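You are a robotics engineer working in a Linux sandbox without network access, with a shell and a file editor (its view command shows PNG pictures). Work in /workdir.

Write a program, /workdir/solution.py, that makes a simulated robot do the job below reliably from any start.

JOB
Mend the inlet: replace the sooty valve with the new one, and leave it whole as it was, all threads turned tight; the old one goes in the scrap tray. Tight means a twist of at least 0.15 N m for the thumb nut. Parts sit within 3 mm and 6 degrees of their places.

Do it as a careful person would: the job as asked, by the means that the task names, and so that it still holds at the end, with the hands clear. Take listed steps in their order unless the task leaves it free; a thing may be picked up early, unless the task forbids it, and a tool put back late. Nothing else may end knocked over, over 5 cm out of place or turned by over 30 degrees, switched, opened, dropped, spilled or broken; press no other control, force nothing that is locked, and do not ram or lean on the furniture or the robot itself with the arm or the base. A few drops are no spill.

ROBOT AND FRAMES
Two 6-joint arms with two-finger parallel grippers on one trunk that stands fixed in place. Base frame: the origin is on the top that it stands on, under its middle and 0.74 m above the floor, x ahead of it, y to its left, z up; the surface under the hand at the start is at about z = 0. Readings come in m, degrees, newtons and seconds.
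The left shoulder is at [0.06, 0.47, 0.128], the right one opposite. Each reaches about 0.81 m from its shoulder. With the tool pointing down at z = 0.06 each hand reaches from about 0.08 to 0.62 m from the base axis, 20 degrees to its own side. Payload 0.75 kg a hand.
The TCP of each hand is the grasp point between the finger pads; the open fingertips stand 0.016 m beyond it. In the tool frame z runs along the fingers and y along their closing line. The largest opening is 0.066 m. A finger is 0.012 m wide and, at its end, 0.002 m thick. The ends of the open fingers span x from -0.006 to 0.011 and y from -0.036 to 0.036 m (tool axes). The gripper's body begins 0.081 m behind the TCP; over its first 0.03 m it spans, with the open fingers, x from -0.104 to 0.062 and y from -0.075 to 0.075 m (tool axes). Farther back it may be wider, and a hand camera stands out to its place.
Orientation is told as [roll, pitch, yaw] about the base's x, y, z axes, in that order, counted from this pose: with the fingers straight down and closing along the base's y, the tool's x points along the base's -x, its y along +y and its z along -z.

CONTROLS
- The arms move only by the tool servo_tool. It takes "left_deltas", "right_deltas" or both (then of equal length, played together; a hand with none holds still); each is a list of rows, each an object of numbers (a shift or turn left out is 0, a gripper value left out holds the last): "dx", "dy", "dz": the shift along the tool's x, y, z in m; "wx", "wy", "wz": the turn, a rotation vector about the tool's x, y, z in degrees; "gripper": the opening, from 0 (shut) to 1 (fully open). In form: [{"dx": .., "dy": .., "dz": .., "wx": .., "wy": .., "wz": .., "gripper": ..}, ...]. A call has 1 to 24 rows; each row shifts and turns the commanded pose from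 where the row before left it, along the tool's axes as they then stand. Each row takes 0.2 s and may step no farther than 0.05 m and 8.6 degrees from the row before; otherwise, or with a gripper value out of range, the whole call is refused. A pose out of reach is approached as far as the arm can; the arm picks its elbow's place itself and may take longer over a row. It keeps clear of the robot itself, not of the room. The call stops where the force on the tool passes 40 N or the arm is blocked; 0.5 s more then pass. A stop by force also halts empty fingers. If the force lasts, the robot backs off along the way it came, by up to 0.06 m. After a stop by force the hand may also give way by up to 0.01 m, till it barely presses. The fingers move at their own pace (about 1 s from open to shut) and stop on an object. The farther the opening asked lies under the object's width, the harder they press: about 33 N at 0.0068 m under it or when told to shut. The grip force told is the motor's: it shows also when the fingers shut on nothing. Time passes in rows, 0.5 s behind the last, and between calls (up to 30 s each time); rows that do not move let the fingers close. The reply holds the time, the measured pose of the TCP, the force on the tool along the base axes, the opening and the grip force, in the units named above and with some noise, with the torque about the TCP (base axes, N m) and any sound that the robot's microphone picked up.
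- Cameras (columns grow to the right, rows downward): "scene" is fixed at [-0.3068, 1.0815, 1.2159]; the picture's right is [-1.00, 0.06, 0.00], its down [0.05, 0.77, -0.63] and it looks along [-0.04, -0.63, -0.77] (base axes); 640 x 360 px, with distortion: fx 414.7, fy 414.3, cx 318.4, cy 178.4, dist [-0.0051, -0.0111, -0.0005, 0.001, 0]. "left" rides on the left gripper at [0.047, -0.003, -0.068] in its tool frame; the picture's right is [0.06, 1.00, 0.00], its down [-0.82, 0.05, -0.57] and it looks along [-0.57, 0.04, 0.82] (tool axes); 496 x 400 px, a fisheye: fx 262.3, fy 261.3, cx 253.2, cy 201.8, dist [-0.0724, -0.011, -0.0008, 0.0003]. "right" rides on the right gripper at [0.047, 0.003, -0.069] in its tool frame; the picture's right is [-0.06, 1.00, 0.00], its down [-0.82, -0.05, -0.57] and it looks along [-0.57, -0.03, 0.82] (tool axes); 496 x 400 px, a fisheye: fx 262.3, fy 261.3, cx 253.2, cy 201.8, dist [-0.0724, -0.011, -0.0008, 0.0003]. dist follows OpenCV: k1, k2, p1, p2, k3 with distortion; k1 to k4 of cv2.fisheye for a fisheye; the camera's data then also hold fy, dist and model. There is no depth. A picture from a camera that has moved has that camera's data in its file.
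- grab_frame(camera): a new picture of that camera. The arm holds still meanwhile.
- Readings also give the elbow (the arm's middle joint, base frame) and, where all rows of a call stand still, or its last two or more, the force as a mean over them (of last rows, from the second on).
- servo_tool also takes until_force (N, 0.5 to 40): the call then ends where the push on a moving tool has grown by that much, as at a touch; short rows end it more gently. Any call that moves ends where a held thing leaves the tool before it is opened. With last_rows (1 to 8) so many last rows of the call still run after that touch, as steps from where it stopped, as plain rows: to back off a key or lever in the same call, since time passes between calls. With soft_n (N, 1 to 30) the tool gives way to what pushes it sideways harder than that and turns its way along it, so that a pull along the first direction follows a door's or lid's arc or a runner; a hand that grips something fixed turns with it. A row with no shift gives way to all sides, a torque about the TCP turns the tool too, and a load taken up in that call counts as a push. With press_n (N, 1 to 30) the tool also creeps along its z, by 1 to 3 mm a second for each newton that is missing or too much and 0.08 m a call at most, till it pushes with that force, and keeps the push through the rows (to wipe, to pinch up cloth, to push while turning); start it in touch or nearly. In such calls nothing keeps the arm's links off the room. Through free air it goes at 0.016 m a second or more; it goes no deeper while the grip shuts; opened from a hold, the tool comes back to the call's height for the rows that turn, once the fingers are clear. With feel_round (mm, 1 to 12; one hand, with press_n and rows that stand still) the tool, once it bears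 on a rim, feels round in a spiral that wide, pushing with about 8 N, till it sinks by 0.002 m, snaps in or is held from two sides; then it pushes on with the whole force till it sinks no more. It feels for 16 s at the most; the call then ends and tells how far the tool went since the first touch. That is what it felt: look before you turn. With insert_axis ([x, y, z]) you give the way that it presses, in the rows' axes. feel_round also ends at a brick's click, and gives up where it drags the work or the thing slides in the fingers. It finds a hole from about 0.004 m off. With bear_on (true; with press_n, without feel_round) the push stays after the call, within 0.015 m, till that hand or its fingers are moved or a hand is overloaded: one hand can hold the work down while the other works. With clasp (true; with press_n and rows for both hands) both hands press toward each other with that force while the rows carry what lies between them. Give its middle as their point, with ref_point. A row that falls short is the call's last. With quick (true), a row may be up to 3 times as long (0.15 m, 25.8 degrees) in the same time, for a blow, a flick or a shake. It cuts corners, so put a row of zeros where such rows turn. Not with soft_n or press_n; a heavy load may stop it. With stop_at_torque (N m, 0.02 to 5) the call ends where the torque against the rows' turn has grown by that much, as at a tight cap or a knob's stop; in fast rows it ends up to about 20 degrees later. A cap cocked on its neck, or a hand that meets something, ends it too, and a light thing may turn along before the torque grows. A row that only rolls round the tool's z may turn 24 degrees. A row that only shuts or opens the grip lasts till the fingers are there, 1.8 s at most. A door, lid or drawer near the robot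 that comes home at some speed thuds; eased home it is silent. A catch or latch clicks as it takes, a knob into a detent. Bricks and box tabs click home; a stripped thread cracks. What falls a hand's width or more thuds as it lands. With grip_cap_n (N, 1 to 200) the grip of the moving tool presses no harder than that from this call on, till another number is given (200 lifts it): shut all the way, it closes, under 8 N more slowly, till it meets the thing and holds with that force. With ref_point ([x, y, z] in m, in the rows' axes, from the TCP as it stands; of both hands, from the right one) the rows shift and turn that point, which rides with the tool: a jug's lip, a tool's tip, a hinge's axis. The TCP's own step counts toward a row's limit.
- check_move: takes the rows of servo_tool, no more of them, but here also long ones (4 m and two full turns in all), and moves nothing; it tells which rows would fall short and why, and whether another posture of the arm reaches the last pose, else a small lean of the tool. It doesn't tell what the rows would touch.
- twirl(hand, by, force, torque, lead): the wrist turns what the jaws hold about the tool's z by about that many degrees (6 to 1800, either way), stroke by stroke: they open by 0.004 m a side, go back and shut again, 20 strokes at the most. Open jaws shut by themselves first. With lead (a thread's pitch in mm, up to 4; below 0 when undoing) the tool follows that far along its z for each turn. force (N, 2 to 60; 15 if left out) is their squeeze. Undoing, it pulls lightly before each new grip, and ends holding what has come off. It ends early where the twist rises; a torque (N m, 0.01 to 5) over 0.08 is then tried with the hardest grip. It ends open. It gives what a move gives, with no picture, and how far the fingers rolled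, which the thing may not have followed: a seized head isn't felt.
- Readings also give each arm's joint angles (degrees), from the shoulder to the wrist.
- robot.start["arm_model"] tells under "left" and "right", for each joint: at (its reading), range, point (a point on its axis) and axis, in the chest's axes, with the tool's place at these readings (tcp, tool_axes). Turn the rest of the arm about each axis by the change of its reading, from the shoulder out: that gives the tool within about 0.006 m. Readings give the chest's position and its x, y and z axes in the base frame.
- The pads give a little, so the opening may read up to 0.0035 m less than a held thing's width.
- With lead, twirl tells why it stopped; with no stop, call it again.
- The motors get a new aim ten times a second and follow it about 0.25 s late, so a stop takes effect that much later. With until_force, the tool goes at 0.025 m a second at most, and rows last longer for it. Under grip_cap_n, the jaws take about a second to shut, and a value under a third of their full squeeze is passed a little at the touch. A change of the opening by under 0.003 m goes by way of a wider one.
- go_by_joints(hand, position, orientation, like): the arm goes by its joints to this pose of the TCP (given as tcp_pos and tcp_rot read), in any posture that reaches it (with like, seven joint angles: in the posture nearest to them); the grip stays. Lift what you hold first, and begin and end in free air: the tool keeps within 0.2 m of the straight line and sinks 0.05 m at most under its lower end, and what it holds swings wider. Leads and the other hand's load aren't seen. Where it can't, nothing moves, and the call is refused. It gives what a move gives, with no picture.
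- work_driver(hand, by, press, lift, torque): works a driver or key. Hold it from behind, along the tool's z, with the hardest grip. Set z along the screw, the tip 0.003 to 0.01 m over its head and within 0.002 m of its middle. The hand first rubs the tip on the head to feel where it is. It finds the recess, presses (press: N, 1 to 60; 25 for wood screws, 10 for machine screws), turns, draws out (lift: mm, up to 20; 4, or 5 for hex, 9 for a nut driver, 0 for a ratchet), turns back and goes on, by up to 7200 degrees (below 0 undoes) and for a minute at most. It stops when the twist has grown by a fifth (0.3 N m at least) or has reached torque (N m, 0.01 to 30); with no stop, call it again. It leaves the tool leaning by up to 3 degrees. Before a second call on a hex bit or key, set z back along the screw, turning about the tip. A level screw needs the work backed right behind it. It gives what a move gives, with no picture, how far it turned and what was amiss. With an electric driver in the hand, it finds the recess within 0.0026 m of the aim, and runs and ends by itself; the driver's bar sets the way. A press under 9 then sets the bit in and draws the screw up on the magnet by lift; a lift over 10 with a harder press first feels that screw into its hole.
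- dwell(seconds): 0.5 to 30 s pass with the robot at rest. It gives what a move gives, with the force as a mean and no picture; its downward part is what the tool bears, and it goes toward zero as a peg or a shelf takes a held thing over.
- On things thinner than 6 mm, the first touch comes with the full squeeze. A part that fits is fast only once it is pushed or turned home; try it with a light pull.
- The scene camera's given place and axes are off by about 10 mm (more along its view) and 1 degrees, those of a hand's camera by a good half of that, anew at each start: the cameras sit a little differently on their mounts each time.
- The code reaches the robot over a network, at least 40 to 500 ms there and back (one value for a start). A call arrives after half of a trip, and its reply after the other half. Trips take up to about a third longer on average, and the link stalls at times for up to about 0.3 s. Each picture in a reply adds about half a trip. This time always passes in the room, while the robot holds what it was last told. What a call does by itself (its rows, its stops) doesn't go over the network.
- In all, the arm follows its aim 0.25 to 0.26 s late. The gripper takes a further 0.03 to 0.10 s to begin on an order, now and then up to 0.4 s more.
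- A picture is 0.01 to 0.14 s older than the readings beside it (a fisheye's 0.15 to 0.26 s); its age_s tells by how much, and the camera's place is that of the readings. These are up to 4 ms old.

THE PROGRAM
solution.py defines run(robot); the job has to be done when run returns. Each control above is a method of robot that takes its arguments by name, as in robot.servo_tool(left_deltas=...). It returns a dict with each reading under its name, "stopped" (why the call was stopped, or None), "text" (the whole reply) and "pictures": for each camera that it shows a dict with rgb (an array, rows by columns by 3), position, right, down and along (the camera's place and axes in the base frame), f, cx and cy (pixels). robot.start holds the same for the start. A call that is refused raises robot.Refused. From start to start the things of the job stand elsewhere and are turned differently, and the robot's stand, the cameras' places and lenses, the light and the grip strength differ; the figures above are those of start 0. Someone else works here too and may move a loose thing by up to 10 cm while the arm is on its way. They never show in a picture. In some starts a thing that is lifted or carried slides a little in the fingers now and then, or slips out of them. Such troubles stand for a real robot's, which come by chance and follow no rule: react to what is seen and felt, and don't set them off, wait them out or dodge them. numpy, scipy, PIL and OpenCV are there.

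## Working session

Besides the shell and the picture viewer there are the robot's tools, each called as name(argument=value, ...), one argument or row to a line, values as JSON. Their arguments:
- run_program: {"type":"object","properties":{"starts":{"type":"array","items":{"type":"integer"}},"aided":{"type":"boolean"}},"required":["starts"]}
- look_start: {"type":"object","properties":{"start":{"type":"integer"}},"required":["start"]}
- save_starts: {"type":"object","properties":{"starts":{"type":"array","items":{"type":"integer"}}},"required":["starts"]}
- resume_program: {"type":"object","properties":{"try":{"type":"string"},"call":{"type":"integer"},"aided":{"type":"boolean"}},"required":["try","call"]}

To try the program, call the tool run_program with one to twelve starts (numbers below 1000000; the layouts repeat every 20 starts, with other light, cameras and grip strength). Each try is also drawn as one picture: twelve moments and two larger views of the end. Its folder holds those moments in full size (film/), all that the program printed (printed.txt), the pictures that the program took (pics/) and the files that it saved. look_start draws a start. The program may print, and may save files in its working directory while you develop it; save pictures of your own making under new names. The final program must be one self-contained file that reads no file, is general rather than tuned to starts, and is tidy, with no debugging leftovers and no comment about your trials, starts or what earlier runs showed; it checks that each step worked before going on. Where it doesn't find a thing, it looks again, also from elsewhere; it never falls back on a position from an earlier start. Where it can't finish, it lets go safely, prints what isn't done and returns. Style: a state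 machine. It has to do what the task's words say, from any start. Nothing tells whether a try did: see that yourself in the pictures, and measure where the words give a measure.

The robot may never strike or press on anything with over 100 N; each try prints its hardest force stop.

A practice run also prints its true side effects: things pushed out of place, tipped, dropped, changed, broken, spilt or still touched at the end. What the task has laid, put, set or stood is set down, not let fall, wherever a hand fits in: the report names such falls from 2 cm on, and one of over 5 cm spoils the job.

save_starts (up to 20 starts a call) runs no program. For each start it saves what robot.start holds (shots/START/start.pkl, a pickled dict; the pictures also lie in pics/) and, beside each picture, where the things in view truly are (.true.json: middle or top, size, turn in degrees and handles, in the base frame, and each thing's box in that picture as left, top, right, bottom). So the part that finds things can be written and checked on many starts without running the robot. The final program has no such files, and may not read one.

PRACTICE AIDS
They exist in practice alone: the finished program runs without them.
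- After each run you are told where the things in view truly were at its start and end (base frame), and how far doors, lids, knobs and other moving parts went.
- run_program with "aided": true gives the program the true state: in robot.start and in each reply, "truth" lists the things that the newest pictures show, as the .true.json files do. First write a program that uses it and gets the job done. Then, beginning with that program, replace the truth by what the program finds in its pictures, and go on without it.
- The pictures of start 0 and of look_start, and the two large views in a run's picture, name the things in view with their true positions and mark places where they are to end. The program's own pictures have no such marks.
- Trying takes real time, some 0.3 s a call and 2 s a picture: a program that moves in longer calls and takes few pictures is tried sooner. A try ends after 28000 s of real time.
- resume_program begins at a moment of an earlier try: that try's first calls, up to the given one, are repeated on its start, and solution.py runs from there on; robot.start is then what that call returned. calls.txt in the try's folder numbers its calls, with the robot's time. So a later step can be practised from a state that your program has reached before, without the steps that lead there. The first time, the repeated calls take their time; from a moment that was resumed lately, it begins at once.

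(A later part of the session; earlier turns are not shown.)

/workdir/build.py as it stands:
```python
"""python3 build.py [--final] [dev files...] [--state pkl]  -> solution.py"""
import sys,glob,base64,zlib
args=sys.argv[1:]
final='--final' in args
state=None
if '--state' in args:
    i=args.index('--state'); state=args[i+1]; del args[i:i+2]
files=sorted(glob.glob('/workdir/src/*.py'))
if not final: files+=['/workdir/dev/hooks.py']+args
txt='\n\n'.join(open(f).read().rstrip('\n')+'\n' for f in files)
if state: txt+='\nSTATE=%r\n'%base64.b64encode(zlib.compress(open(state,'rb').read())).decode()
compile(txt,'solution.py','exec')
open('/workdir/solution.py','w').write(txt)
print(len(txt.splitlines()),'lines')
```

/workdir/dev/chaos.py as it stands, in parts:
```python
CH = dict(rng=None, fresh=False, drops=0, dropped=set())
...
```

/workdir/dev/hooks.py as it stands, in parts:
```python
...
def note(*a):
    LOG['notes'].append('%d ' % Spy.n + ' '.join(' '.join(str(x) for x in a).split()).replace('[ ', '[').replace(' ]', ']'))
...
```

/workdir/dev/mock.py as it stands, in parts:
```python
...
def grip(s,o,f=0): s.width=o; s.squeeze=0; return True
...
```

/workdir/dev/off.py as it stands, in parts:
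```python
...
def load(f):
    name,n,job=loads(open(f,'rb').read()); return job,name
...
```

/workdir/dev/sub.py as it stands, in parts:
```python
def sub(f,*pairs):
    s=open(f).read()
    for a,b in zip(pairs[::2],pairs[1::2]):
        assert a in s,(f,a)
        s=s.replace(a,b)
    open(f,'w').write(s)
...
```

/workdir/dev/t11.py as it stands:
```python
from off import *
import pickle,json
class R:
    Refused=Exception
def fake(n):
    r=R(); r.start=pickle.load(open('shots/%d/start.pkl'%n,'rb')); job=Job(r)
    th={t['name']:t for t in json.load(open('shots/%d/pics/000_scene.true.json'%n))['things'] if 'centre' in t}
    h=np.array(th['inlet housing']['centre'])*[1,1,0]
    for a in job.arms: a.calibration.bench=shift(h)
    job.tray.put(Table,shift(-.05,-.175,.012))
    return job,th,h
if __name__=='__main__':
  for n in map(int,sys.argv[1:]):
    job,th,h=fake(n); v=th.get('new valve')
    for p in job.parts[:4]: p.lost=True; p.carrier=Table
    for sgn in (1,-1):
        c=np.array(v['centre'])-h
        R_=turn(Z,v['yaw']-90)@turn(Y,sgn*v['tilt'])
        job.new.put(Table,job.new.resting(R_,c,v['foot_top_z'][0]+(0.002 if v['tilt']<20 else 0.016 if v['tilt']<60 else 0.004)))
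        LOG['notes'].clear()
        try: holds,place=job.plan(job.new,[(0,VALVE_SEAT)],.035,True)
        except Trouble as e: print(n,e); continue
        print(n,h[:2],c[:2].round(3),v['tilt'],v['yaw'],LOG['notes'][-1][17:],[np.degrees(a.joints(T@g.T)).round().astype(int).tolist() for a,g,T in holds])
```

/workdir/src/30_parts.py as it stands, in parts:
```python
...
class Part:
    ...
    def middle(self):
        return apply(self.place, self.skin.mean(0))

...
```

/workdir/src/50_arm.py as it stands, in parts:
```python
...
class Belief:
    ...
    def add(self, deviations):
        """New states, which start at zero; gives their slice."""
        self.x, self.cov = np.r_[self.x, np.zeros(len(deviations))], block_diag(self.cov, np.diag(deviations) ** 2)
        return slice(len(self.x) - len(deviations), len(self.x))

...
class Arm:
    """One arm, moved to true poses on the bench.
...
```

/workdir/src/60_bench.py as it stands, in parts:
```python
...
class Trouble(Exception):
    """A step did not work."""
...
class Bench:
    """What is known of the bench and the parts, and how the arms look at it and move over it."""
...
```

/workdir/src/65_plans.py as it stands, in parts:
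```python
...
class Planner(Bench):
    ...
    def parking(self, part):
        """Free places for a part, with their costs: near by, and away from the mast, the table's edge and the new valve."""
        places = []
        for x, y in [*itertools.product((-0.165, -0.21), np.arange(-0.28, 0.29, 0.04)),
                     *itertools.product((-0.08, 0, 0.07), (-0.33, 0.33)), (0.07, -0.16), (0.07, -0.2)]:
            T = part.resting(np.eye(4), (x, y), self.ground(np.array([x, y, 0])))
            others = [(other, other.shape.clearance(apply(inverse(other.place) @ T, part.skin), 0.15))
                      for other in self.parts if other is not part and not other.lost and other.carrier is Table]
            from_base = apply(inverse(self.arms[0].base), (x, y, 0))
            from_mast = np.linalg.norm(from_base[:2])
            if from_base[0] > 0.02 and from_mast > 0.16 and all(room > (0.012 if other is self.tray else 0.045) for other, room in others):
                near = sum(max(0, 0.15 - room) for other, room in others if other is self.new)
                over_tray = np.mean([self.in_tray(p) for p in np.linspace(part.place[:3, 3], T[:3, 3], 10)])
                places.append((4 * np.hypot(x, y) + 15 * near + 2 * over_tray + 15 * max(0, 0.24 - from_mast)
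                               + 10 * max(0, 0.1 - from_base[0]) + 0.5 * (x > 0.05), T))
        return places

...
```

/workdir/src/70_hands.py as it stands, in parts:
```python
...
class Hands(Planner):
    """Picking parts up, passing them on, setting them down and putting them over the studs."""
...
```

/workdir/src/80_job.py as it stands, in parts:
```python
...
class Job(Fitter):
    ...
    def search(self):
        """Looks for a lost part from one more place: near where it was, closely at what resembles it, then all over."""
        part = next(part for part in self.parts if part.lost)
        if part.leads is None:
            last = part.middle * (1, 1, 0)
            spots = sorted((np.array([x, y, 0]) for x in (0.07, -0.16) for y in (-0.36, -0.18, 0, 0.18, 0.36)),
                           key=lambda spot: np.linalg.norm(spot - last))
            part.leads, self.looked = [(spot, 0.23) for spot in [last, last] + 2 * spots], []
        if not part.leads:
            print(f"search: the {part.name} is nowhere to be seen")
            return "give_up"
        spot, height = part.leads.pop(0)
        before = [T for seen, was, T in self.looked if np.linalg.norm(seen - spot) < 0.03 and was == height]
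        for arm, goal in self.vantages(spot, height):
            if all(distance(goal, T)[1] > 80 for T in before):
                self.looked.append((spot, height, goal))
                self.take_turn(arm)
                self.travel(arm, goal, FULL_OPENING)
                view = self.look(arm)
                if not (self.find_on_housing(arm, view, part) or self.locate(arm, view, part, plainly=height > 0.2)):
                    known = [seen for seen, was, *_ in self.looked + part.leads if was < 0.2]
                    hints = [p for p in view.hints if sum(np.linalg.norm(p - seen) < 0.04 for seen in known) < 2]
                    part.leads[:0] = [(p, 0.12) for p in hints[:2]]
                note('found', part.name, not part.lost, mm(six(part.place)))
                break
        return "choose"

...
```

```bash
cd /workdir; python3 - <<'E'
import sys; sys.path.insert(0,'dev')
from sub import *
sub('src/80_job.py','for x in (0.07, -0.16) for y in','for x in (0.07, -0.13, -0.3) for y in')
sub('src/65_plans.py','4 * np.hypot(x, y) + 15 * near','4 * np.linalg.norm((x, y) - part.middle[:2]) + 15 * near')
open('dev/chaos.py','w').write('''CH = dict(rng=None, due=None, drops=0, dropped=set(), now=0)
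_hear = Arm.hear
def hear(s, reply):
    CH['now'] = reply['time']
    return _hear(s, reply)
Arm.hear = hear
_hold = Hands.hold
def hold(s, arm, part, grasp):
    if CH['rng'] is None: CH['rng'] = np.random.default_rng(int(s.robot.start['pictures']['scene']['rgb'].astype(np.int64).sum()))
    rng, key = CH['rng'], s.parts.index(part)
    CH['due'] = None
    if key not in CH['dropped'] and CH['drops'] < 2 and rng.random() < (0.36 if s.laid else 0.14):
        CH['due'] = CH['now'] + rng.uniform(2, 23)
    return _hold(s, arm, part, grasp)
Hands.hold = hold
_move = Bench.move
def move(s, arm, path, **k):
    part = arm.load
    if part and part.carrier is arm and CH['due'] and not k.get('touching') and CH['now'] + 0.2 * len(path) + 1 > CH['due'] and arm.squeeze > 3:
        n = int(np.clip((CH['due'] - CH['now']) / 0.2, 1, len(path)))
        CH['due'] = None; CH['drops'] += 1; CH['dropped'].add(s.parts.index(part))
        _move(s, arm, path[:n], **k)
        note('DROP', part.name, (1000 * part.middle).round())
        arm.grip(arm.width + 0.014); arm.grip(0, 35)
        raise Trouble('dropped the ' + part.name)
    return _move(s, arm, path, **k)
Bench.move = move
''')
E
cat dev/t20.py | head -20; python3 - <<'E'
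import pickle,glob,numpy as np
for d in sorted(glob.glob('/workdir/runs/01[3-7]*')+glob.glob('/workdir/runs/021*')):
    L=pickle.load(open(d+'/log.pkl','rb')); last={}; out=[]; busy=-1
    for n,name,k,c in L['calls']:
        if max(c.get('left_grasp_force',0),c.get('right_grasp_force',0))>3: busy=n
        for t in c.get('truth',[]) if name=='grab_frame' else []:
            if 'centre' not in t or t['name']=='thumb nut': continue
            p=np.array(t['centre'])
            if t['name'] in last:
                m,q=last[t['name']]
                if np.linalg.norm(p-q)>.015 and (busy<m-8 or t['name'] in('scrap tray','inlet housing','reed valve board')): out.append('%d %s %.0f'%(n,t['name'][:9],1000*np.linalg.norm(p-q)))
            last[t['name']]=(n,p)
    if out: print(d[-12:],out)
E
cd dev; python3 mock.py layouts 0 1 2 3 4 5 6 7 8 9 > ../tmp/a.txt 2>&1 & python3 mock.py layouts 10 11 12 13 14 15 16 17 18 19 > ../tmp/b.txt 2>&1; wait; cat ../tmp/a.txt ../tmp/b.txt
```

```text
import pickle,glob,sys,numpy as np,re
for d in sorted(glob.glob('/workdir/runs/0[12]*')):
    try: L=pickle.load(open(d+'/log.pkl','rb'))
    except Exception: continue
    C=L['calls']
    for i,(n,name,k,c) in enumerate(C):
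        if c.get('stopped') and 'left the tool' in str(c['stopped']):
            a='left' if 'left_deltas' in k else 'right'
            j=max(j for j in range(i) if C[j][2].get('grip_cap_n') in (30,35) and a+'_deltas' in C[j][2])
            print(d[-11:],n,'t',c['time'],'since grip %.1f'%(c['time']-C[j][3]['time']),'moved',(1000*(np.array(c[a+'_tcp_pos'])-C[j][3][a+'_tcp_pos'])).round(),'z',c[a+'_tcp_pos'][2],c['stopped'][:20],len(k[a+'_deltas']))
0 [-0.26  0.08] 0.42 0.26 0.47 0.39 0.41 0.49 0.41 0.29 | [-165 -160 0] [70 -160 12] [14 -330 0]  24s
1 [-0.21 -0.02] 0.41 0.26 0.47 0.36 0.49 0.45 0.43 0.29 | [0 330 0] [70 -160 12] [14 -330 0] [-50 32s
2 [-0.21  0.03] 0.40 0.30 0.47 0.36 0.48 0.45 0.43 0.29 | [0 330 0] [70 -160 12] [14 -330 0] [-50 29s
3 [-0.31 -0.02] 0.41 0.30 0.48 0.39 0.56 0.49 0.40 0.29 | [70 330 0] [70 -160 12] [14 -330 0] [-5 24s
4 [-0.31 -0.02] 0.37 0.30 0.32 0.39 0.49 0.35 0.40 0.29 | [-210 200 0] [70 -160 12] [-151 80 0] [ 22s
5 [-0.31  0.03] 0.41 0.34 0.32 0.39 0.43 0.35 0.43 0.37 | [0 330 0] [-165 -160 0] [84 -160 12] [- 15s
6 [-0.36 -0.02] 0.40 0.34 0.47 0.39 0.42 0.49 0.39 0.33 | [-210 240 0] [-165 -160 0] [14 330 0] [ 13s
7 [-0.21  0.03] 0.33 0.42 0.44 0.36 0.51 0.43 0.36 0.44 | [70 -160 12] [70 -330 0] [-151 280 0] [ 24s
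8 [-0.31 -0.02] 0.37 0.30 0.48 0.39 0.54 0.46 0.40 0.29 | [-210 200 0] [70 -160 12] [84 330 0] [- 15s
9 [-0.26 -0.02] 0.41 0.30 0.44 0.40 0.45 0.43 0.43 0.29 | [0 330 0] [70 -160 12] [-151 280 0] [-5 15s
10 [-0.36 -0.02] 0.35 0.34 0.31 0.39 0.56 0.33 0.37 0.33 | [-210 160 0] [-165 -160 0] [-151 -40 0] 26s
11 [-0.26  0.03] 0.41 0.26 0.47 0.40 0.64 0.49 0.43 0.29 | [0 330 0] [70 -160 12] [14 -330 0] [-50 25s
12 [-0.31  0.08] 0.38 0.30 0.47 0.39 0.66 0.48 0.37 0.29 | [-165 -120 0] [70 -160 12] [14 -330 0]  26s
13 [-0.31 -0.02] 0.41 0.30 0.48 0.39 0.71 0.49 0.43 0.29 | [0 330 0] [70 -160 12] [14 -330 0] [-50 24s
14 [-0.31  0.03] 0.41 0.34 0.32 0.39 0.45 0.35 0.43 0.37 | [0 330 0] [-165 -160 0] [84 -160 12] [- 15s
15 [-0.26  0.03] 0.53 0.26 0.47 0.40 0.73 0.49 0.36 0.36 | [-165 -200 0] [70 -160 12] [14 -330 0]  24s
16 [-0.26 -0.02] 0.37 0.30 0.47 0.40 0.62 0.49 0.39 0.29 | [-165 240 0] [70 -160 12] [14 330 0] [- 22s
17 [-0.26  0.03] 0.41 0.26 0.47 0.40 0.43 0.49 0.43 0.29 | [0 330 0] [70 -160 12] [14 -330 0] [-50 15s
18 [-0.26 -0.02] 0.41 0.30 0.47 0.40 0.45 0.49 0.43 0.29 | [0 330 0] [70 -160 12] [14 -330 0] [-50 14s
19 [-0.26 -0.02] 0.41 0.30 0.47 0.40 0.58 0.49 0.40 0.29 | [70 330 0] [70 -160 12] [14 -330 0] [-5 23s
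```

```bash
cd /workdir; for d in runs/01[3-7]* runs/021*; do grep -h " fit " $d/notes.txt | awk -v d=$d '{s=$0; sub(/.*moved \[/,"",s); split(s,a," "); if (a[1]*a[1]+a[2]*a[2]>400) print d, $0}' | head -2 | cut -c1-110; done; cd dev; (timeout 500 python3 mock.py drop nut 0 24 > ../tmp/a.txt 2>&1) & (timeout 250 python3 mock.py drop manifold 0 12 > ../tmp/b.txt 2>&1;  timeout 250 python3 mock.py drop new 0 12 >> ../tmp/b.txt 2>&1); wait; cat ../tmp/a.txt ../tmp/b.txt | cut -c1-160
```

```text
Traceback (most recent call last):
  File "/workdir/dev/mock.py", line 104, in <module>
    n,job,part,p,d=scenario(kind,np.random.default_rng(seed),lies); k=[0]
                   ~~~~~~~~^^^^^^^^^^^^^^^^^^^^^^^^^^^^^^^^^^^^^^^
  File "/workdir/dev/mock.py", line 98, in scenario
    if job.open_ground(p) and min(s.clearance(apply(b,pts)) for s,b in job.obstacles(job.arms[0],[part]))>-.0005 and pts[:,0].max()<.16 and not(kind=='old' and 
       ^^^^^^^^^^^^^^^
AttributeError: 'Job' object has no attribute 'open_ground'
[([-0.0, -0.0, -1.0], 79), ([0.75, 0.0, 0.66], 71)]
Traceback (most recent call last):
  File "/workdir/dev/mock.py", line 104, in <module>
    n,job,part,p,d=scenario(kind,np.random.default_rng(seed),lies); k=[0]
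                   ~~~~~~~~^^^^^^^^^^^^^^^^^^^^^^^^^^^^^^^^^^^^^^^
  File "/workdir/dev/mock.py", line 98, in scenario
    if job.open_ground(p) and min(s.clearance(apply(b,pts)) for s,b in job.obstacles(job.arms[0],[part]))>-.0005 and pts[:,0].max()<.16 and not(kind=='old' and 
       ^^^^^^^^^^^^^^^
AttributeError: 'Job' object has no attribute 'open_ground'
[([-0.0, -0.0, 1.0], 55), ([0.78, 0.0, -0.63], 54), ([-0.78, 0.0, -0.63], 41)]
Traceback (most recent call last):
  File "/workdir/dev/mock.py", line 104, in <module>
    n,job,part,p,d=scenario(kind,np.random.default_rng(seed),lies); k=[0]
                   ~~~~~~~~^^^^^^^^^^^^^^^^^^^^^^^^^^^^^^^^^^^^^^^
  File "/workdir/dev/mock.py", line 98, in scenario
    if job.open_ground(p) and min(s.clearance(apply(b,pts)) for s,b in job.obstacles(job.arms[0],[part]))>-.0005 and pts[:,0].max()<.16 and not(kind=='old' and 
       ^^^^^^^^^^^^^^^
AttributeError: 'Job' object has no attribute 'open_ground'
```

```bash
cd /workdir; sed -i 's/if job.open_ground(p) and /if /' dev/mock.py; cd dev; (timeout 520 python3 mock.py drop nut 0 24 > ../tmp/a.txt 2>&1) & (timeout 260 python3 mock.py drop manifold 0 12 > ../tmp/b.txt 2>&1;  timeout 260 python3 mock.py drop new 0 12 >> ../tmp/b.txt 2>&1); wait; cat ../tmp/a.txt ../tmp/b.txt | cut -c1-160; cd ..; python3 - <<'E'
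import pickle,glob,numpy as np
for d in sorted(glob.glob('/workdir/runs/01[0-7]*')+glob.glob('/workdir/runs/021*')):
    try: L=pickle.load(open(d+'/log.pkl','rb'))
    except Exception: continue
    last={}; out=[]; grip=[]
    for n,name,k,c in L['calls']:
        for a in('left','right'):
            if c.get(a+'_grasp_force',0)>3: grip.append((n,np.array(c[a+'_tcp_pos'])))
        T=[t for t in (c.get('truth',[]) if name=='grab_frame' else []) if 'centre' in t]
        for t in T:
            if t['name']=='thumb nut' and sum(u['name']=='thumb nut' for u in T)<2: continue
            key=t['name']; p=np.array(t['centre'])
            if key=='thumb nut':
                P=[np.array(u['centre']) for u in T if u['name']==key]; key+=str([u for u in T if u['name']==key].index(t))
            if key in last:
                m,q=last[key]
                if np.linalg.norm(p-q)>.012 and not any(m-1<=j<=n and np.linalg.norm(g-q)<.06 for j,g in grip): out.append('%d %s %.0f'%(n,key[:10],1000*np.linalg.norm(p-q)))
            last[key]=(n,p)
    if out: print(d[-12:],out)
E
```

```text
[([-0.0, -0.0, -1.0], 79), ([0.75, 0.0, 0.66], 71)]
manifold ok 12 handovers 7 rearrangements 0
[([-0.0, -0.0, 1.0], 55), ([0.78, 0.0, -0.63], 54), ([-0.78, 0.0, -0.63], 41)]
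new ok 12 handovers 12 rearrangements 0
s/012_start1 ['243 inlet mani 50']
s/017_start7 ['246 inlet mani 53']
/021_start19 ['154 thumb nut1 27']
/021_start26 ['238 inlet mani 80']
```

```bash
cd /workdir; python3 build.py dev/chaos.py
```

```text
2095 lines
```

run_program(
  starts=[41,42,43,44,45,46,47,48,49,50,51,52],
  aided=true,
)

```text
start 41: the program ran to its end; ended at 1543 s after 590 calls; force stops 0; side effects: none; picture: runs/022_start41/film.png
truly, at the start (base frame, m): new valve middle [0.205, 0.18, 0.024], turned -6.0 degrees; inlet manifold middle [0.195, 0.02, 0.13], turned -90.0 degrees; thumb nut middle [0.21, 0.058, 0.135], turned -90.0 degrees; thumb nut middle [0.21, -0.018, 0.135], turned -90.0 degrees; sooty valve middle [0.21, 0.02, 0.094], turned -90.0 degrees; scrap tray top [0.16, -0.155, 0.016], turned -90.0 degrees; inlet housing middle [0.21, 0.02, 0.07], turned -90.0 degrees; reed valve leaflet middle [0.455, 0.086, 0.133], turned -87.0 degrees; scrap tray middle [0.16, -0.155, 0.027], turned -90.0 degrees; reed valve board middle [0.21, 0.02, 0.021], turned -90.0 degrees; workshop manual middle [0.455, -0.38, 0.009], turned -84.0 degrees
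truly, at the end (base frame, m): new valve middle [0.21, 0.02, 0.094], turned 90.0 degrees; inlet manifold middle [0.196, 0.02, 0.13], turned -90.0 degrees; thumb nut middle [0.21, -0.018, 0.135], turned 128.0 degrees; thumb nut middle [0.21, 0.058, 0.135], turned 68.0 degrees; sooty valve middle [0.161, -0.155, 0.033], turned -89.0 degrees; scrap tray top [0.16, -0.154, 0.016], turned -90.0 degrees; workshop manual middle [0.455, -0.38, 0.009], turned -84.0 degrees; mug middle [0.5, -0.55, 0.048], turned -130.0 degrees; scrap tray middle [0.16, -0.154, 0.027], turned -90.0 degrees
fit_valve: dropped the new valve
start_nut: dropped the thumb nut
Done: the new valve is in, both nuts are tight and the sooty valve lies in the scrap tray.
calls 590 pics 111 cpu 206

start 42: the program ran to its end; ended at 1402 s after 610 calls; force stops 0; side effects: none; picture: runs/022_start42/film.png
truly, at the start (base frame, m): new valve middle [0.082, 0.172, 0.021], turned 110.0 degrees; inlet manifold middle [0.195, -0.03, 0.13], turned -90.0 degrees; thumb nut middle [0.21, 0.008, 0.135], turned -90.0 degrees; thumb nut middle [0.21, -0.068, 0.135], turned -90.0 degrees; sooty valve middle [0.21, -0.03, 0.094], turned -90.0 degrees; scrap tray top [0.16, -0.205, 0.016], turned -90.0 degrees; reed valve leaflet middle [0.452, -0.079, 0.133], turned -89.0 degrees; inlet housing middle [0.21, -0.03, 0.07], turned -90.0 degrees; reed valve board middle [0.21, -0.03, 0.021], turned -90.0 degrees; scrap tray middle [0.16, -0.205, 0.027], turned -90.0 degrees; workshop manual middle [0.455, -0.43, 0.009], turned -84.0 degrees
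truly, at the end (base frame, m): new valve middle [0.21, -0.033, 0.094], turned -91.0 degrees; inlet manifold middle [0.195, -0.033, 0.13], turned -91.0 degrees; thumb nut middle [0.21, 0.005, 0.135], turned 128.0 degrees; thumb nut middle [0.209, -0.071, 0.135], turned 126.0 degrees; sooty valve middle [0.162, -0.205, 0.033], turned -90.0 degrees; scrap tray top [0.16, -0.205, 0.016], turned -90.0 degrees; workshop manual middle [0.455, -0.43, 0.009], turned -84.0 degrees; mug middle [0.5, -0.6, 0.048], turned -130.0 degrees; scrap tray middle [0.16, -0.205, 0.027], turned -90.0 degrees
scrap_old: dropped the sooty valve
start_nut: a thumb nut sits askew in the fingers
Done: the new valve is in, both nuts are tight and the sooty valve lies in the scrap tray.
calls 610 pics 110 cpu 114

start 43: the program ran to its end; ended at 1278 s after 507 calls; force stops 0; side effects: none; picture: runs/022_start43/film.png
truly, at the start (base frame, m): new valve middle [0.215, 0.238, 0.024], turned 43.0 degrees; inlet manifold middle [0.295, 0.02, 0.13], turned -90.0 degrees; thumb nut middle [0.31, 0.058, 0.135], turned -90.0 degrees; thumb nut middle [0.31, -0.018, 0.135], turned -90.0 degrees; sooty valve middle [0.31, 0.02, 0.094], turned -90.0 degrees; scrap tray top [0.26, -0.155, 0.016], turned -90.0 degrees; scrap tray middle [0.26, -0.155, 0.027], turned -90.0 degrees; inlet housing middle [0.31, 0.02, 0.07], turned -90.0 degrees; reed valve board middle [0.31, 0.02, 0.021], turned -90.0 degrees; reed valve leaflet middle [0.567, 0.043, 0.133], turned -91.0 degrees
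truly, at the end (base frame, m): new valve middle [0.311, 0.021, 0.094], turned -90.0 degrees; inlet manifold middle [0.297, 0.02, 0.13], turned -90.0 degrees; thumb nut middle [0.31, 0.058, 0.135], turned 113.0 degrees; thumb nut middle [0.31, -0.018, 0.135], turned 175.0 degrees; sooty valve middle [0.262, -0.152, 0.033], turned -89.0 degrees; scrap tray top [0.261, -0.154, 0.016], turned -90.0 degrees; workshop manual middle [0.555, -0.38, 0.009], turned -84.0 degrees; mug middle [0.6, -0.55, 0.048], turned -130.0 degrees; scrap tray middle [0.261, -0.154, 0.027], turned -90.0 degrees
unscrew: dropped the thumb nut
Done: the new valve is in, both nuts are tight and the sooty valve lies in the scrap tray.
calls 507 pics 91 cpu 101

start 44: the program ran to its end; ended at 1444 s after 616 calls; force stops 0; side effects: none; picture: runs/022_start44/film.png
truly, at the start (base frame, m): new valve middle [0.342, 0.258, 0.024], turned 152.0 degrees; inlet manifold middle [0.295, 0.02, 0.13], turned -90.0 degrees; thumb nut middle [0.31, 0.058, 0.135], turned -90.0 degrees; thumb nut middle [0.31, -0.018, 0.135], turned -90.0 degrees; sooty valve middle [0.31, 0.02, 0.094], turned -90.0 degrees; scrap tray top [0.26, -0.155, 0.016], turned -90.0 degrees; inlet housing middle [0.31, 0.02, 0.07], turned -90.0 degrees; scrap tray middle [0.26, -0.155, 0.027], turned -90.0 degrees; reed valve board middle [0.31, 0.02, 0.021], turned -90.0 degrees; reed valve leaflet middle [0.551, 0.028, 0.133], turned -91.0 degrees
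truly, at the end (base frame, m): new valve middle [0.312, 0.02, 0.094], turned -90.0 degrees; inlet manifold middle [0.297, 0.02, 0.13], turned -90.0 degrees; thumb nut middle [0.311, -0.018, 0.135], turned -105.0 degrees; thumb nut middle [0.311, 0.058, 0.135], turned -54.0 degrees; sooty valve middle [0.262, -0.155, 0.033], turned -90.0 degrees; scrap tray top [0.261, -0.155, 0.016], turned -90.0 degrees; workshop manual middle [0.555, -0.38, 0.009], turned -84.0 degrees; mug middle [0.6, -0.55, 0.048], turned -130.0 degrees; scrap tray middle [0.261, -0.155, 0.027], turned -90.0 degrees
start_nut: dropped the thumb nut
start_nut: the thumb nut is not seen in the other hand
Done: the new valve is in, both nuts are tight and the sooty valve lies in the scrap tray.
calls 616 pics 117 cpu 271

start 45: the program ran to its end; ended at 1055 s after 415 calls; force stops 0; side effects: none; picture: runs/022_start45/film.png
truly, at the start (base frame, m): new valve middle [0.292, 0.114, 0.03], turned 158.0 degrees; inlet manifold middle [0.295, -0.03, 0.13], turned -90.0 degrees; thumb nut middle [0.31, 0.008, 0.135], turned -90.0 degrees; thumb nut middle [0.31, -0.068, 0.135], turned -90.0 degrees; sooty valve middle [0.31, -0.03, 0.094], turned -90.0 degrees; scrap tray top [0.26, -0.205, 0.016], turned -90.0 degrees; inlet housing middle [0.31, -0.03, 0.07], turned -90.0 degrees; scrap tray middle [0.26, -0.205, 0.027], turned -90.0 degrees; reed valve board middle [0.31, -0.03, 0.021], turned -90.0 degrees; reed valve leaflet middle [0.566, -0.026, 0.133], turned -92.0 degrees
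truly, at the end (base frame, m): new valve middle [0.311, -0.029, 0.094], turned 90.0 degrees; inlet manifold middle [0.296, -0.03, 0.13], turned -90.0 degrees; thumb nut middle [0.31, 0.008, 0.135], turned 108.0 degrees; thumb nut middle [0.31, -0.068, 0.135], turned 127.0 degrees; sooty valve middle [0.262, -0.203, 0.033], turned -89.0 degrees; scrap tray top [0.26, -0.205, 0.016], turned -90.0 degrees; scrap tray middle [0.26, -0.205, 0.027], turned -90.0 degrees; workshop manual middle [0.555, -0.43, 0.009], turned -84.0 degrees; mug middle [0.6, -0.6, 0.048], turned -130.0 degrees
Done: the new valve is in, both nuts are tight and the sooty valve lies in the scrap tray.
calls 415 pics 69 cpu 62

start 46: the program ran to its end; ended at 1085 s after 474 calls; force stops 0; side effects: none; picture: runs/022_start46/film.png
truly, at the start (base frame, m): new valve middle [0.246, 0.077, 0.029], turned 74.0 degrees; inlet manifold middle [0.345, 0.02, 0.13], turned -90.0 degrees; thumb nut middle [0.36, 0.058, 0.135], turned -90.0 degrees; thumb nut middle [0.36, -0.018, 0.135], turned -90.0 degrees; sooty valve middle [0.36, 0.02, 0.094], turned -90.0 degrees; scrap tray top [0.31, -0.155, 0.016], turned -90.0 degrees; scrap tray middle [0.31, -0.155, 0.027], turned -90.0 degrees; inlet housing middle [0.36, 0.02, 0.07], turned -90.0 degrees; reed valve board middle [0.36, 0.02, 0.021], turned -90.0 degrees; reed valve leaflet middle [0.608, -0.001, 0.133], turned -94.0 degrees
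truly, at the end (base frame, m): new valve middle [0.361, 0.02, 0.094], turned 90.0 degrees; inlet manifold middle [0.346, 0.021, 0.13], turned -91.0 degrees; thumb nut middle [0.361, 0.059, 0.135], turned 123.0 degrees; thumb nut middle [0.361, -0.017, 0.135], turned 64.0 degrees; sooty valve middle [0.318, -0.155, 0.028], turned -89.0 degrees; scrap tray top [0.309, -0.155, 0.016], turned -90.0 degrees; scrap tray middle [0.309, -0.155, 0.027], turned -90.0 degrees; workshop manual middle [0.605, -0.38, 0.009], turned -84.0 degrees; mug middle [0.65, -0.55, 0.048], turned -130.0 degrees
scrap_old: dropped the sooty valve
Done: the new valve is in, both nuts are tight and the sooty valve lies in the scrap tray.
calls 474 pics 83 cpu 76

start 47: the program ran to its end; ended at 1118 s after 484 calls; force stops 0; side effects: none; picture: runs/022_start47/film.png
truly, at the start (base frame, m): new valve middle [0.229, 0.235, 0.021], turned 174.0 degrees; inlet manifold middle [0.196, -0.03, 0.13], turned -90.0 degrees; thumb nut middle [0.21, 0.008, 0.135], turned -90.0 degrees; thumb nut middle [0.21, -0.068, 0.135], turned -90.0 degrees; sooty valve middle [0.21, -0.03, 0.094], turned -90.0 degrees; scrap tray top [0.16, -0.205, 0.016], turned -90.0 degrees; inlet housing middle [0.21, -0.03, 0.07], turned -90.0 degrees; reed valve leaflet middle [0.455, -0.088, 0.133], turned -92.0 degrees; reed valve board middle [0.21, -0.03, 0.021], turned -90.0 degrees; scrap tray middle [0.16, -0.205, 0.027], turned -90.0 degrees
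truly, at the end (base frame, m): new valve middle [0.21, -0.031, 0.094], turned -90.0 degrees; inlet manifold middle [0.196, -0.031, 0.13], turned -90.0 degrees; sooty valve middle [0.16, -0.205, 0.033], turned -90.0 degrees; scrap tray top [0.16, -0.205, 0.016], turned -90.0 degrees; workshop manual middle [0.455, -0.43, 0.009], turned -84.0 degrees; mug middle [0.5, -0.6, 0.048], turned -130.0 degrees; scrap tray middle [0.16, -0.205, 0.027], turned -90.0 degrees
unscrew: dropped the thumb nut
Done: the new valve is in, both nuts are tight and the sooty valve lies in the scrap tray.
calls 484 pics 87 cpu 78

start 48: the program ran to its end; ended at 1167 s after 578 calls; force stops 0; side effects: none; picture: runs/022_start48/film.png
truly, at the start (base frame, m): new valve middle [0.236, 0.267, 0.029], turned 106.0 degrees; inlet manifold middle [0.295, 0.02, 0.13], turned -90.0 degrees; thumb nut middle [0.31, 0.058, 0.135], turned -90.0 degrees; thumb nut middle [0.31, -0.018, 0.135], turned -90.0 degrees; sooty valve middle [0.31, 0.02, 0.094], turned -90.0 degrees; scrap tray top [0.26, -0.155, 0.016], turned -90.0 degrees; inlet housing middle [0.31, 0.02, 0.07], turned -90.0 degrees; scrap tray middle [0.26, -0.155, 0.027], turned -90.0 degrees; reed valve board middle [0.31, 0.02, 0.021], turned -90.0 degrees; reed valve leaflet middle [0.56, 0.017, 0.133], turned -93.0 degrees
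truly, at the end (base frame, m): new valve middle [0.311, 0.019, 0.094], turned 90.0 degrees; inlet manifold middle [0.295, 0.019, 0.13], turned -90.0 degrees; thumb nut middle [0.31, 0.058, 0.135], turned -19.0 degrees; thumb nut middle [0.31, -0.018, 0.135], turned 2.0 degrees; sooty valve middle [0.263, -0.154, 0.033], turned -90.0 degrees; scrap tray top [0.26, -0.155, 0.016], turned -90.0 degrees; workshop manual middle [0.555, -0.38, 0.009], turned -84.0 degrees; mug middle [0.6, -0.55, 0.048], turned -130.0 degrees; scrap tray middle [0.26, -0.155, 0.027], turned -90.0 degrees
lift_manifold: dropped the manifold
Done: the new valve is in, both nuts are tight and the sooty valve lies in the scrap tray.
calls 578 pics 94 cpu 78

start 49: the program ran to its end; ended at 1078 s after 448 calls; force stops 0; side effects: none; picture: runs/022_start49/film.png
truly, at the start (base frame, m): new valve middle [0.112, 0.092, 0.017], turned -166.0 degrees; inlet manifold middle [0.245, 0.02, 0.13], turned -90.0 degrees; thumb nut middle [0.26, 0.058, 0.135], turned -90.0 degrees; thumb nut middle [0.26, -0.018, 0.135], turned -90.0 degrees; sooty valve middle [0.26, 0.02, 0.094], turned -90.0 degrees; scrap tray top [0.21, -0.155, 0.016], turned -90.0 degrees; inlet housing middle [0.26, 0.02, 0.07], turned -90.0 degrees; scrap tray middle [0.21, -0.155, 0.027], turned -90.0 degrees; reed valve board middle [0.26, 0.02, 0.021], turned -90.0 degrees; reed valve leaflet middle [0.505, 0.022, 0.133], turned -93.0 degrees
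truly, at the end (base frame, m): new valve middle [0.261, 0.021, 0.094], turned 90.0 degrees; inlet manifold middle [0.246, 0.022, 0.13], turned -90.0 degrees; thumb nut middle [0.26, -0.017, 0.135], turned 163.0 degrees; sooty valve middle [0.211, -0.154, 0.033], turned -89.0 degrees; scrap tray top [0.21, -0.154, 0.016], turned -90.0 degrees; workshop manual middle [0.505, -0.38, 0.009], turned -84.0 degrees; mug middle [0.55, -0.55, 0.048], turned -130.0 degrees; scrap tray middle [0.21, -0.154, 0.027], turned -90.0 degrees
Done: the new valve is in, both nuts are tight and the sooty valve lies in the scrap tray.
calls 448 pics 73 cpu 78

start 50: the program ran to its end; ended at 1019 s after 473 calls; force stops 0; side effects: none; picture: runs/022_start50/film.png
truly, at the start (base frame, m): new valve middle [0.38, 0.165, 0.024], turned 30.0 degrees; inlet manifold middle [0.345, 0.02, 0.13], turned -90.0 degrees; thumb nut middle [0.36, 0.058, 0.135], turned -90.0 degrees; thumb nut middle [0.36, -0.018, 0.135], turned -90.0 degrees; sooty valve middle [0.36, 0.02, 0.094], turned -90.0 degrees; scrap tray top [0.31, -0.155, 0.016], turned -90.0 degrees; scrap tray middle [0.31, -0.155, 0.027], turned -90.0 degrees; inlet housing middle [0.36, 0.02, 0.07], turned -90.0 degrees; reed valve board middle [0.36, 0.02, 0.021], turned -90.0 degrees; reed valve leaflet middle [0.614, 0.015, 0.133], turned -89.0 degrees
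truly, at the end (base frame, m): new valve middle [0.36, 0.018, 0.094], turned -91.0 degrees; inlet manifold middle [0.346, 0.018, 0.13], turned -91.0 degrees; thumb nut middle [0.361, 0.056, 0.135], turned 113.0 degrees; thumb nut middle [0.36, -0.02, 0.135], turned 97.0 degrees; sooty valve middle [0.312, -0.155, 0.033], turned -90.0 degrees; scrap tray top [0.31, -0.156, 0.016], turned -90.0 degrees; scrap tray middle [0.31, -0.156, 0.027], turned -90.0 degrees; workshop manual middle [0.605, -0.38, 0.009], turned -84.0 degrees; mug middle [0.65, -0.55, 0.048], turned -130.0 degrees
Done: the new valve is in, both nuts are tight and the sooty valve lies in the scrap tray.
calls 473 pics 76 cpu 72

start 51: the program ran to its end; ended at 1286 s after 464 calls; force stops 0; side effects: none; picture: runs/022_start51/film.png
truly, at the start (base frame, m): new valve middle [0.086, 0.134, 0.012], turned -92.0 degrees; inlet manifold middle [0.246, -0.03, 0.13], turned -90.0 degrees; thumb nut middle [0.26, 0.008, 0.135], turned -90.0 degrees; thumb nut middle [0.26, -0.068, 0.135], turned -90.0 degrees; sooty valve middle [0.26, -0.03, 0.094], turned -90.0 degrees; scrap tray top [0.21, -0.205, 0.016], turned -90.0 degrees; inlet housing middle [0.26, -0.03, 0.07], turned -90.0 degrees; scrap tray middle [0.21, -0.205, 0.027], turned -90.0 degrees; reed valve board middle [0.26, -0.03, 0.021], turned -90.0 degrees; reed valve leaflet middle [0.508, -0.009, 0.133], turned -91.0 degrees; workshop manual middle [0.505, -0.43, 0.009], turned -84.0 degrees
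truly, at the end (base frame, m): new valve middle [0.261, -0.029, 0.094], turned -90.0 degrees; inlet manifold middle [0.247, -0.028, 0.13], turned -90.0 degrees; thumb nut middle [0.261, 0.009, 0.135], turned -27.0 degrees; thumb nut middle [0.261, -0.067, 0.135], turned -6.0 degrees; sooty valve middle [0.212, -0.203, 0.033], turned -90.0 degrees; scrap tray top [0.211, -0.204, 0.016], turned -90.0 degrees; workshop manual middle [0.505, -0.43, 0.009], turned -84.0 degrees; mug middle [0.55, -0.6, 0.048], turned -130.0 degrees; scrap tray middle [0.211, -0.204, 0.027], turned -90.0 degrees
lift_manifold: dropped the manifold
Done: the new valve is in, both nuts are tight and the sooty valve lies in the scrap tray.
calls 464 pics 80 cpu 121

start 52: the program ran to its end; ended at 910 s after 509 calls; force stops 1, the hardest at 42 N; side effects: none; picture: runs/022_start52/film.png
truly, at the start (base frame, m): new valve middle [0.15, 0.164, 0.012], turned -130.0 degrees; inlet manifold middle [0.295, -0.08, 0.13], turned -90.0 degrees; thumb nut middle [0.31, -0.042, 0.135], turned -90.0 degrees; thumb nut middle [0.31, -0.118, 0.135], turned -90.0 degrees; sooty valve middle [0.31, -0.08, 0.094], turned -90.0 degrees; scrap tray top [0.26, -0.255, 0.016], turned -90.0 degrees; inlet housing middle [0.31, -0.08, 0.07], turned -90.0 degrees; scrap tray middle [0.26, -0.255, 0.027], turned -90.0 degrees; reed valve board middle [0.31, -0.08, 0.021], turned -90.0 degrees; reed valve leaflet middle [0.559, -0.029, 0.133], turned -90.0 degrees
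truly, at the end (base frame, m): new valve middle [0.311, -0.079, 0.095], turned -89.0 degrees; inlet manifold middle [0.296, -0.079, 0.13], turned -89.0 degrees; thumb nut middle [0.146, -0.197, 0.018], turned -4.0 degrees; thumb nut middle [0.381, -0.238, 0.03], turned 3.0 degrees; sooty valve middle [0.262, -0.254, 0.033], turned -90.0 degrees; scrap tray top [0.261, -0.255, 0.016], turned -90.0 degrees; scrap tray middle [0.261, -0.255, 0.027], turned -90.0 degrees; workshop manual middle [0.555, -0.48, 0.009], turned -84.0 degrees; mug middle [0.6, -0.65, 0.048], turned -130.0 degrees
fit_manifold: the right arm was stopped: stopped in row 7 (right hand): the force on the tool passed its limit at 42 N (the readings are from after the stop); the commanded pose is now the measured one
recover: there is no place for the manifold
recover: there is no place for the manifold
recover: there is no place for the manifold
recover: there is no place for the manifold
recover: there is no place for the manifold
recover: there is no place for the manifold
Not finished: the manifold is not on its seat; the nuts have not both been tightened
calls 509 pics 90 cpu 107
```

```bash
cd /workdir; awk '/== fit_manifold/{f=1} f' runs/022_start52/notes.txt | awk '!/ fit / || !seen[$1]++' | cut -c1-140 | head -70
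```

```text
257 == fit_manifold
257 plan manifold right g56 [15. -329. 0.] to [-0. -0. 111.] cpu 0.4
260 look r 0/0 corr [0. 0. 0. 0. 0. 0.] slid [0. 0. 0.] at [6 -327 66]
260 fit manifold 0/111 moved [0. 0. 0. 0. 0. 0.] tilt 0
260 plan manifold right g56 [-42. -352. -0.] to [-0. -0. 111.] cpu 0.4
262 look r 0/0 corr [0. 0. 0. 0. 0. 0.] slid [0. 0. 0.] at [-52 -343 67]
262 fit manifold 88/104 moved [0.2 -0.5 0.3 0.2 0.5 -0.1] tilt 0
265 close 0.0236 0.026
268 look r 0/0 corr [0. 0. 0. 0. 0. 0.] slid [0. 0. 0.] at [-51 -350 51]
268 fit manifold 118/131 moved [-0.3 0.1 0.6 -0.2 0. -0.2] tilt 0
268 hold 0.0233 [1.1 0.1 -0.4 0.2 -0.1 0.2]
270 look r 81/85 corr [-0.5 -0.1 -0.9 0. -0.3 0.] slid [0.5 0.7 0.1] at [-7 -2 157]
270 fit manifold 121/131 moved [0. 0. 0. 0.1 0. 0.] tilt 1
270 hold 0.0233 [1.1 0. -0.4 0.1 -0.1 0.2]
271 look r 60/61 corr [0.1 0. 0.1 0. 0. 0.] slid [0. 0. 0.] at [-7 -2 157]
271 fit new valve 19/19 moved [0.1 0.4 0. 0. 0. -0.3] tilt 0
273 look r 80/82 corr [0. 0.1 0.1 0. -0.1 0.] slid [0.1 0.1 0.] at [-8 2 155]
273 fit manifold 121/131 moved [0. 0. 0. 0. 0. 0.] tilt 0
273 hold 0.0233 [1.1 0. -0.4 0.2 -0.1 0.2]
277 over [0.2 -0.1 3.3 0.2 -0.1 -0.1]
279 look r 80/83 corr [0. 0.1 0.3 0. 0. 0.] slid [0.1 0. 0.] at [-8 1 152]
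279 fit manifold 117/130 moved [0. -0.2 0.1 -0.5 0. 0.] tilt 0
279 hold 0.0233 [1.1 0.1 -0.5 0.6 -0.1 0.1]
279 seen [-0.3 0.1 -0.8 0.1 -0.3 0.] felt -1.1
281 look r 77/79 corr [0. -0.1 -0.3 0. 0. 0.] slid [0. 0.1 0.] at [-8 0 156]
281 fit manifold 120/130 moved [0. 0. 0. 0. 0. 0.] tilt 0
281 hold 0.0233 [1.1 0. -0.5 0.6 -0.1 0.1]
284 over [1.2 0.4 3.2 0.1 0. 0.1]
286 look r 87/89 corr [0. 0. 0. 0. 0. 0.] slid [0. 0.1 0.] at [-6 2 153]
286 fit manifold 121/130 moved [0. -0.1 0.1 -0.3 0. 0.1] tilt 0
286 hold 0.0233 [1. 0.1 -0.6 0.9 -0.1 0.1]
286 seen [2. 1.1 0.4 0.2 -0.4 -0.1] felt 0.3
288 look r 82/82 corr [0. -0.1 0. 0. 0. 0.] slid [0. 0.1 0.] at [-7 0 153]
288 fit manifold 118/130 moved [0. 0. 0. 0. 0. 0.] tilt 0
288 hold 0.0233 [1. 0.1 -0.6 0.9 -0.1 0.1]
294 over [-1.5 0. 3. 0. 0.1 0.1]
296 look r 84/86 corr [0.1 0.1 0.1 0. 0. 0.] slid [0.1 -0.1 0.] at [-7 3 153]
296 fit manifold 120/130 moved [0. -0.1 0.1 -0.3 0. 0.1] tilt 1
296 hold 0.0233 [1. 0.1 -0.7 1.2 -0.1 0.]
296 seen [0.8 1.8 0.4 0.2 -0.5 -0.6] felt 0.3
298 look r 78/81 corr [0. 0. 0. 0. 0. 0.] slid [0. 0. 0.] at [-7 1 155]
298 fit manifold 121/130 moved [0. 0. 0. -0.1 0. 0.] tilt 0
298 hold 0.0233 [1. 0.1 -0.7 1.2 -0.1 0.]
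301 over [0.9 -0.9 2.9 0. 0.1 0.]
303 look r 85/88 corr [0. 0. -0.1 0. 0. 0.] slid [0. 0.1 0.] at [-5 1 153]
303 fit manifold 119/130 moved [0. -0.1 0.1 -0.3 0. 0.1] tilt 1
303 hold 0.0233 [1. 0.1 -0.7 1.5 -0.1 -0.1]
303 seen [2. 0.2 0.4 0.3 -0.5 0.1] felt 0.4
305 look r 80/82 corr [0. 0.1 0.1 0. 0. 0.] slid [0. 0. 0.] at [-7 0 155]
305 fit manifold 118/130 moved [0. 0. 0. -0.1 0. 0.] tilt 0
305 hold 0.0233 [1. 0.1 -0.7 1.6 -0.1 -0.1]
307 over [-0.6 0.9 2.8 0. 0. -0.1]
309 look r 84/85 corr [0. 0. -0.1 0. 0. 0.] slid [0. 0. 0.] at [-7 4 153]
309 fit manifold 122/131 moved [0. -0.1 0.1 -0.2 0. 0.1] tilt 0
309 hold 0.0232 [1. 0.1 -0.8 1.8 -0.1 -0.2]
309 seen [0.8 2.8 0.5 0.3 -0.4 -0.1] felt 0.5
311 look r 75/78 corr [0. 0.1 0. 0. 0. 0.] slid [0. -0.1 0.] at [-8 1 154]
311 fit manifold 121/131 moved [0. 0. 0. 0. 0. 0.] tilt 0
311 hold 0.0232 [1. 0.1 -0.8 1.8 -0.1 -0.2]
314 over [-0.1 -1.1 1.9 0. 0. 0.]
316 look r 77/81 corr [0. 0. 0. 0. 0. 0.] slid [-0.2 0. 0.] at [-8 1 150]
316 fit manifold 118/132 moved [0.1 0. 0.1 0. -0.1 0.] tilt 0
316 hold 0.0232 [1. 0.1 -0.9 1.8 -0.2 -0.2]
316 seen [-0.2 0.2 -1.8 0.3 -0.2 0.] felt -1.9
318 look r 78/79 corr [-0.1 -0.1 -0.1 0. 0. 0.] slid [0.1 0.1 0.] at [-8 1 158]
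318 fit manifold 119/131 moved [0. 0. -0.1 0. 0.1 0.] tilt 0
318 hold 0.0232 [1. 0.1 -0.8 1.8 -0.1 -0.2]
324 over [0.3 1.1 2.9 0. 0.2 0.]
326 look r 86/87 corr [0. 0. 0.1 0. 0. 0.] slid [0.1 0. 0.] at [-6 4 152]
326 fit manifold 121/132 moved [0. -0.1 0.1 -0.3 0. 0.1] tilt 0
```

```bash
cd /workdir; awk '/== fit_manifold/{f=1} f' runs/022_start52/notes.txt | awk '$1>=324' | grep -E " (over|seen|hold|TROUBLE|==|home) " | cut -c1-100 | awk '/hold/{h=$0; next} {print $0, "|", (/seen/?h:"")}' | head -50;  grep -E " (home|seen) " runs/022_start52/notes.txt | head -4; python3 dev/show.py 022_start52 270 279 316 -c 3 -s 1.25 -m 1
```

```text
324 over [0.3 1.1 2.9 0. 0.2 0.] | 
326 seen [1.7 2.8 0.4 0.3 -0.2 0.2] felt 0.1 | 326 hold 0.0232 [1. 0.1 -0.9 2.1 -0.1 -0.3]
333 over [-0.9 -0.3 2.6 0. -0.1 0.1] | 
335 seen [-0.2 1.2 0.4 0.3 -0.3 0.] felt 0.3 | 335 hold 0.0231 [0.9 0.1 -1. 2.1 -0.2 -0.4]
341 over [2.5 0.1 2.1 0. 0. -0.2] | 
343 seen [3.2 1. 0.3 0.3 -0.3 -0.1] felt 0.1 | 343 hold 0.0231 [0.9 0.2 -1.1 2.4 -0.2 -0.5]
349 over [1.6 1.8 2.8 0. 0. -0.1] | 
351 seen [2.8 3.2 0.5 0.3 -0.3 -0.4] felt 0.4 | 351 hold 0.0231 [0.9 0.2 -1.2 2.8 -0.2 -0.6]
359 over [-1. 1.9 2.7 -0.2 0.1 -0.1] | 
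361 seen [0.5 4.1 0.5 0.2 -0.3 -0.2] felt 0.3 | 361 hold 0.023 [0.9 0.2 -1.3 2.5 -0.4 -0.6]
366 over [-2.1 1.2 2.1 0. 0.1 0.] | 
368 seen [-1.2 1.9 0.6 0.3 -0.2 -0.2] felt 0.4 | 368 hold 0.023 [0.8 0.2 -1.5 2.7 -0.5 -0.7]
375 over [-2. -0.9 2.1 0. 0. 0.3] | 
377 seen [-1.3 0.2 -0.9 0.8 0.6 -0.1] felt -2.0 | 377 hold 0.023 [0.6 0.3 -2.6 2.1 0.7 -0.7]
385 over [-1.2 -0.8 6.3 0.6 -0.3 0.3] | 
387 seen [-2.5 0.9 2. 0.9 -0.2 -0.2] felt 2.0 | 387 hold 0.0234 [2. 0.5 -7.1 2.5 -0.4 -0.7]
395 over [-2.1 -0.5 0.9 -0.1 0.3 0.1] | 
396 TROUBLE the right arm was stopped: stopped in row 7 (right hand): the force on the tool passed i | 
396 == recover | 
400 TROUBLE there is no place for the manifold | 
400 == recover | 
404 TROUBLE there is no place for the manifold | 
404 == recover | 
408 TROUBLE there is no place for the manifold | 
408 == recover | 
412 TROUBLE there is no place for the manifold | 
412 == recover | 
416 TROUBLE there is no place for the manifold | 
416 == recover | 
420 TROUBLE there is no place for the manifold | 
420 == give_up | 
214 seen [1. 2.5 3. 0.8 -0.8 0.2] felt 2.9
219 seen [2.4 2.2 3. 0.9 -0.7 0.2] felt 2.9
229 seen [-0.8 2.4 3.1 0.7 -0.1 0.1] felt 3.1
237 seen [1.2 0.1 0.1 -0.3 -0.5 0.3] felt -0.1
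```

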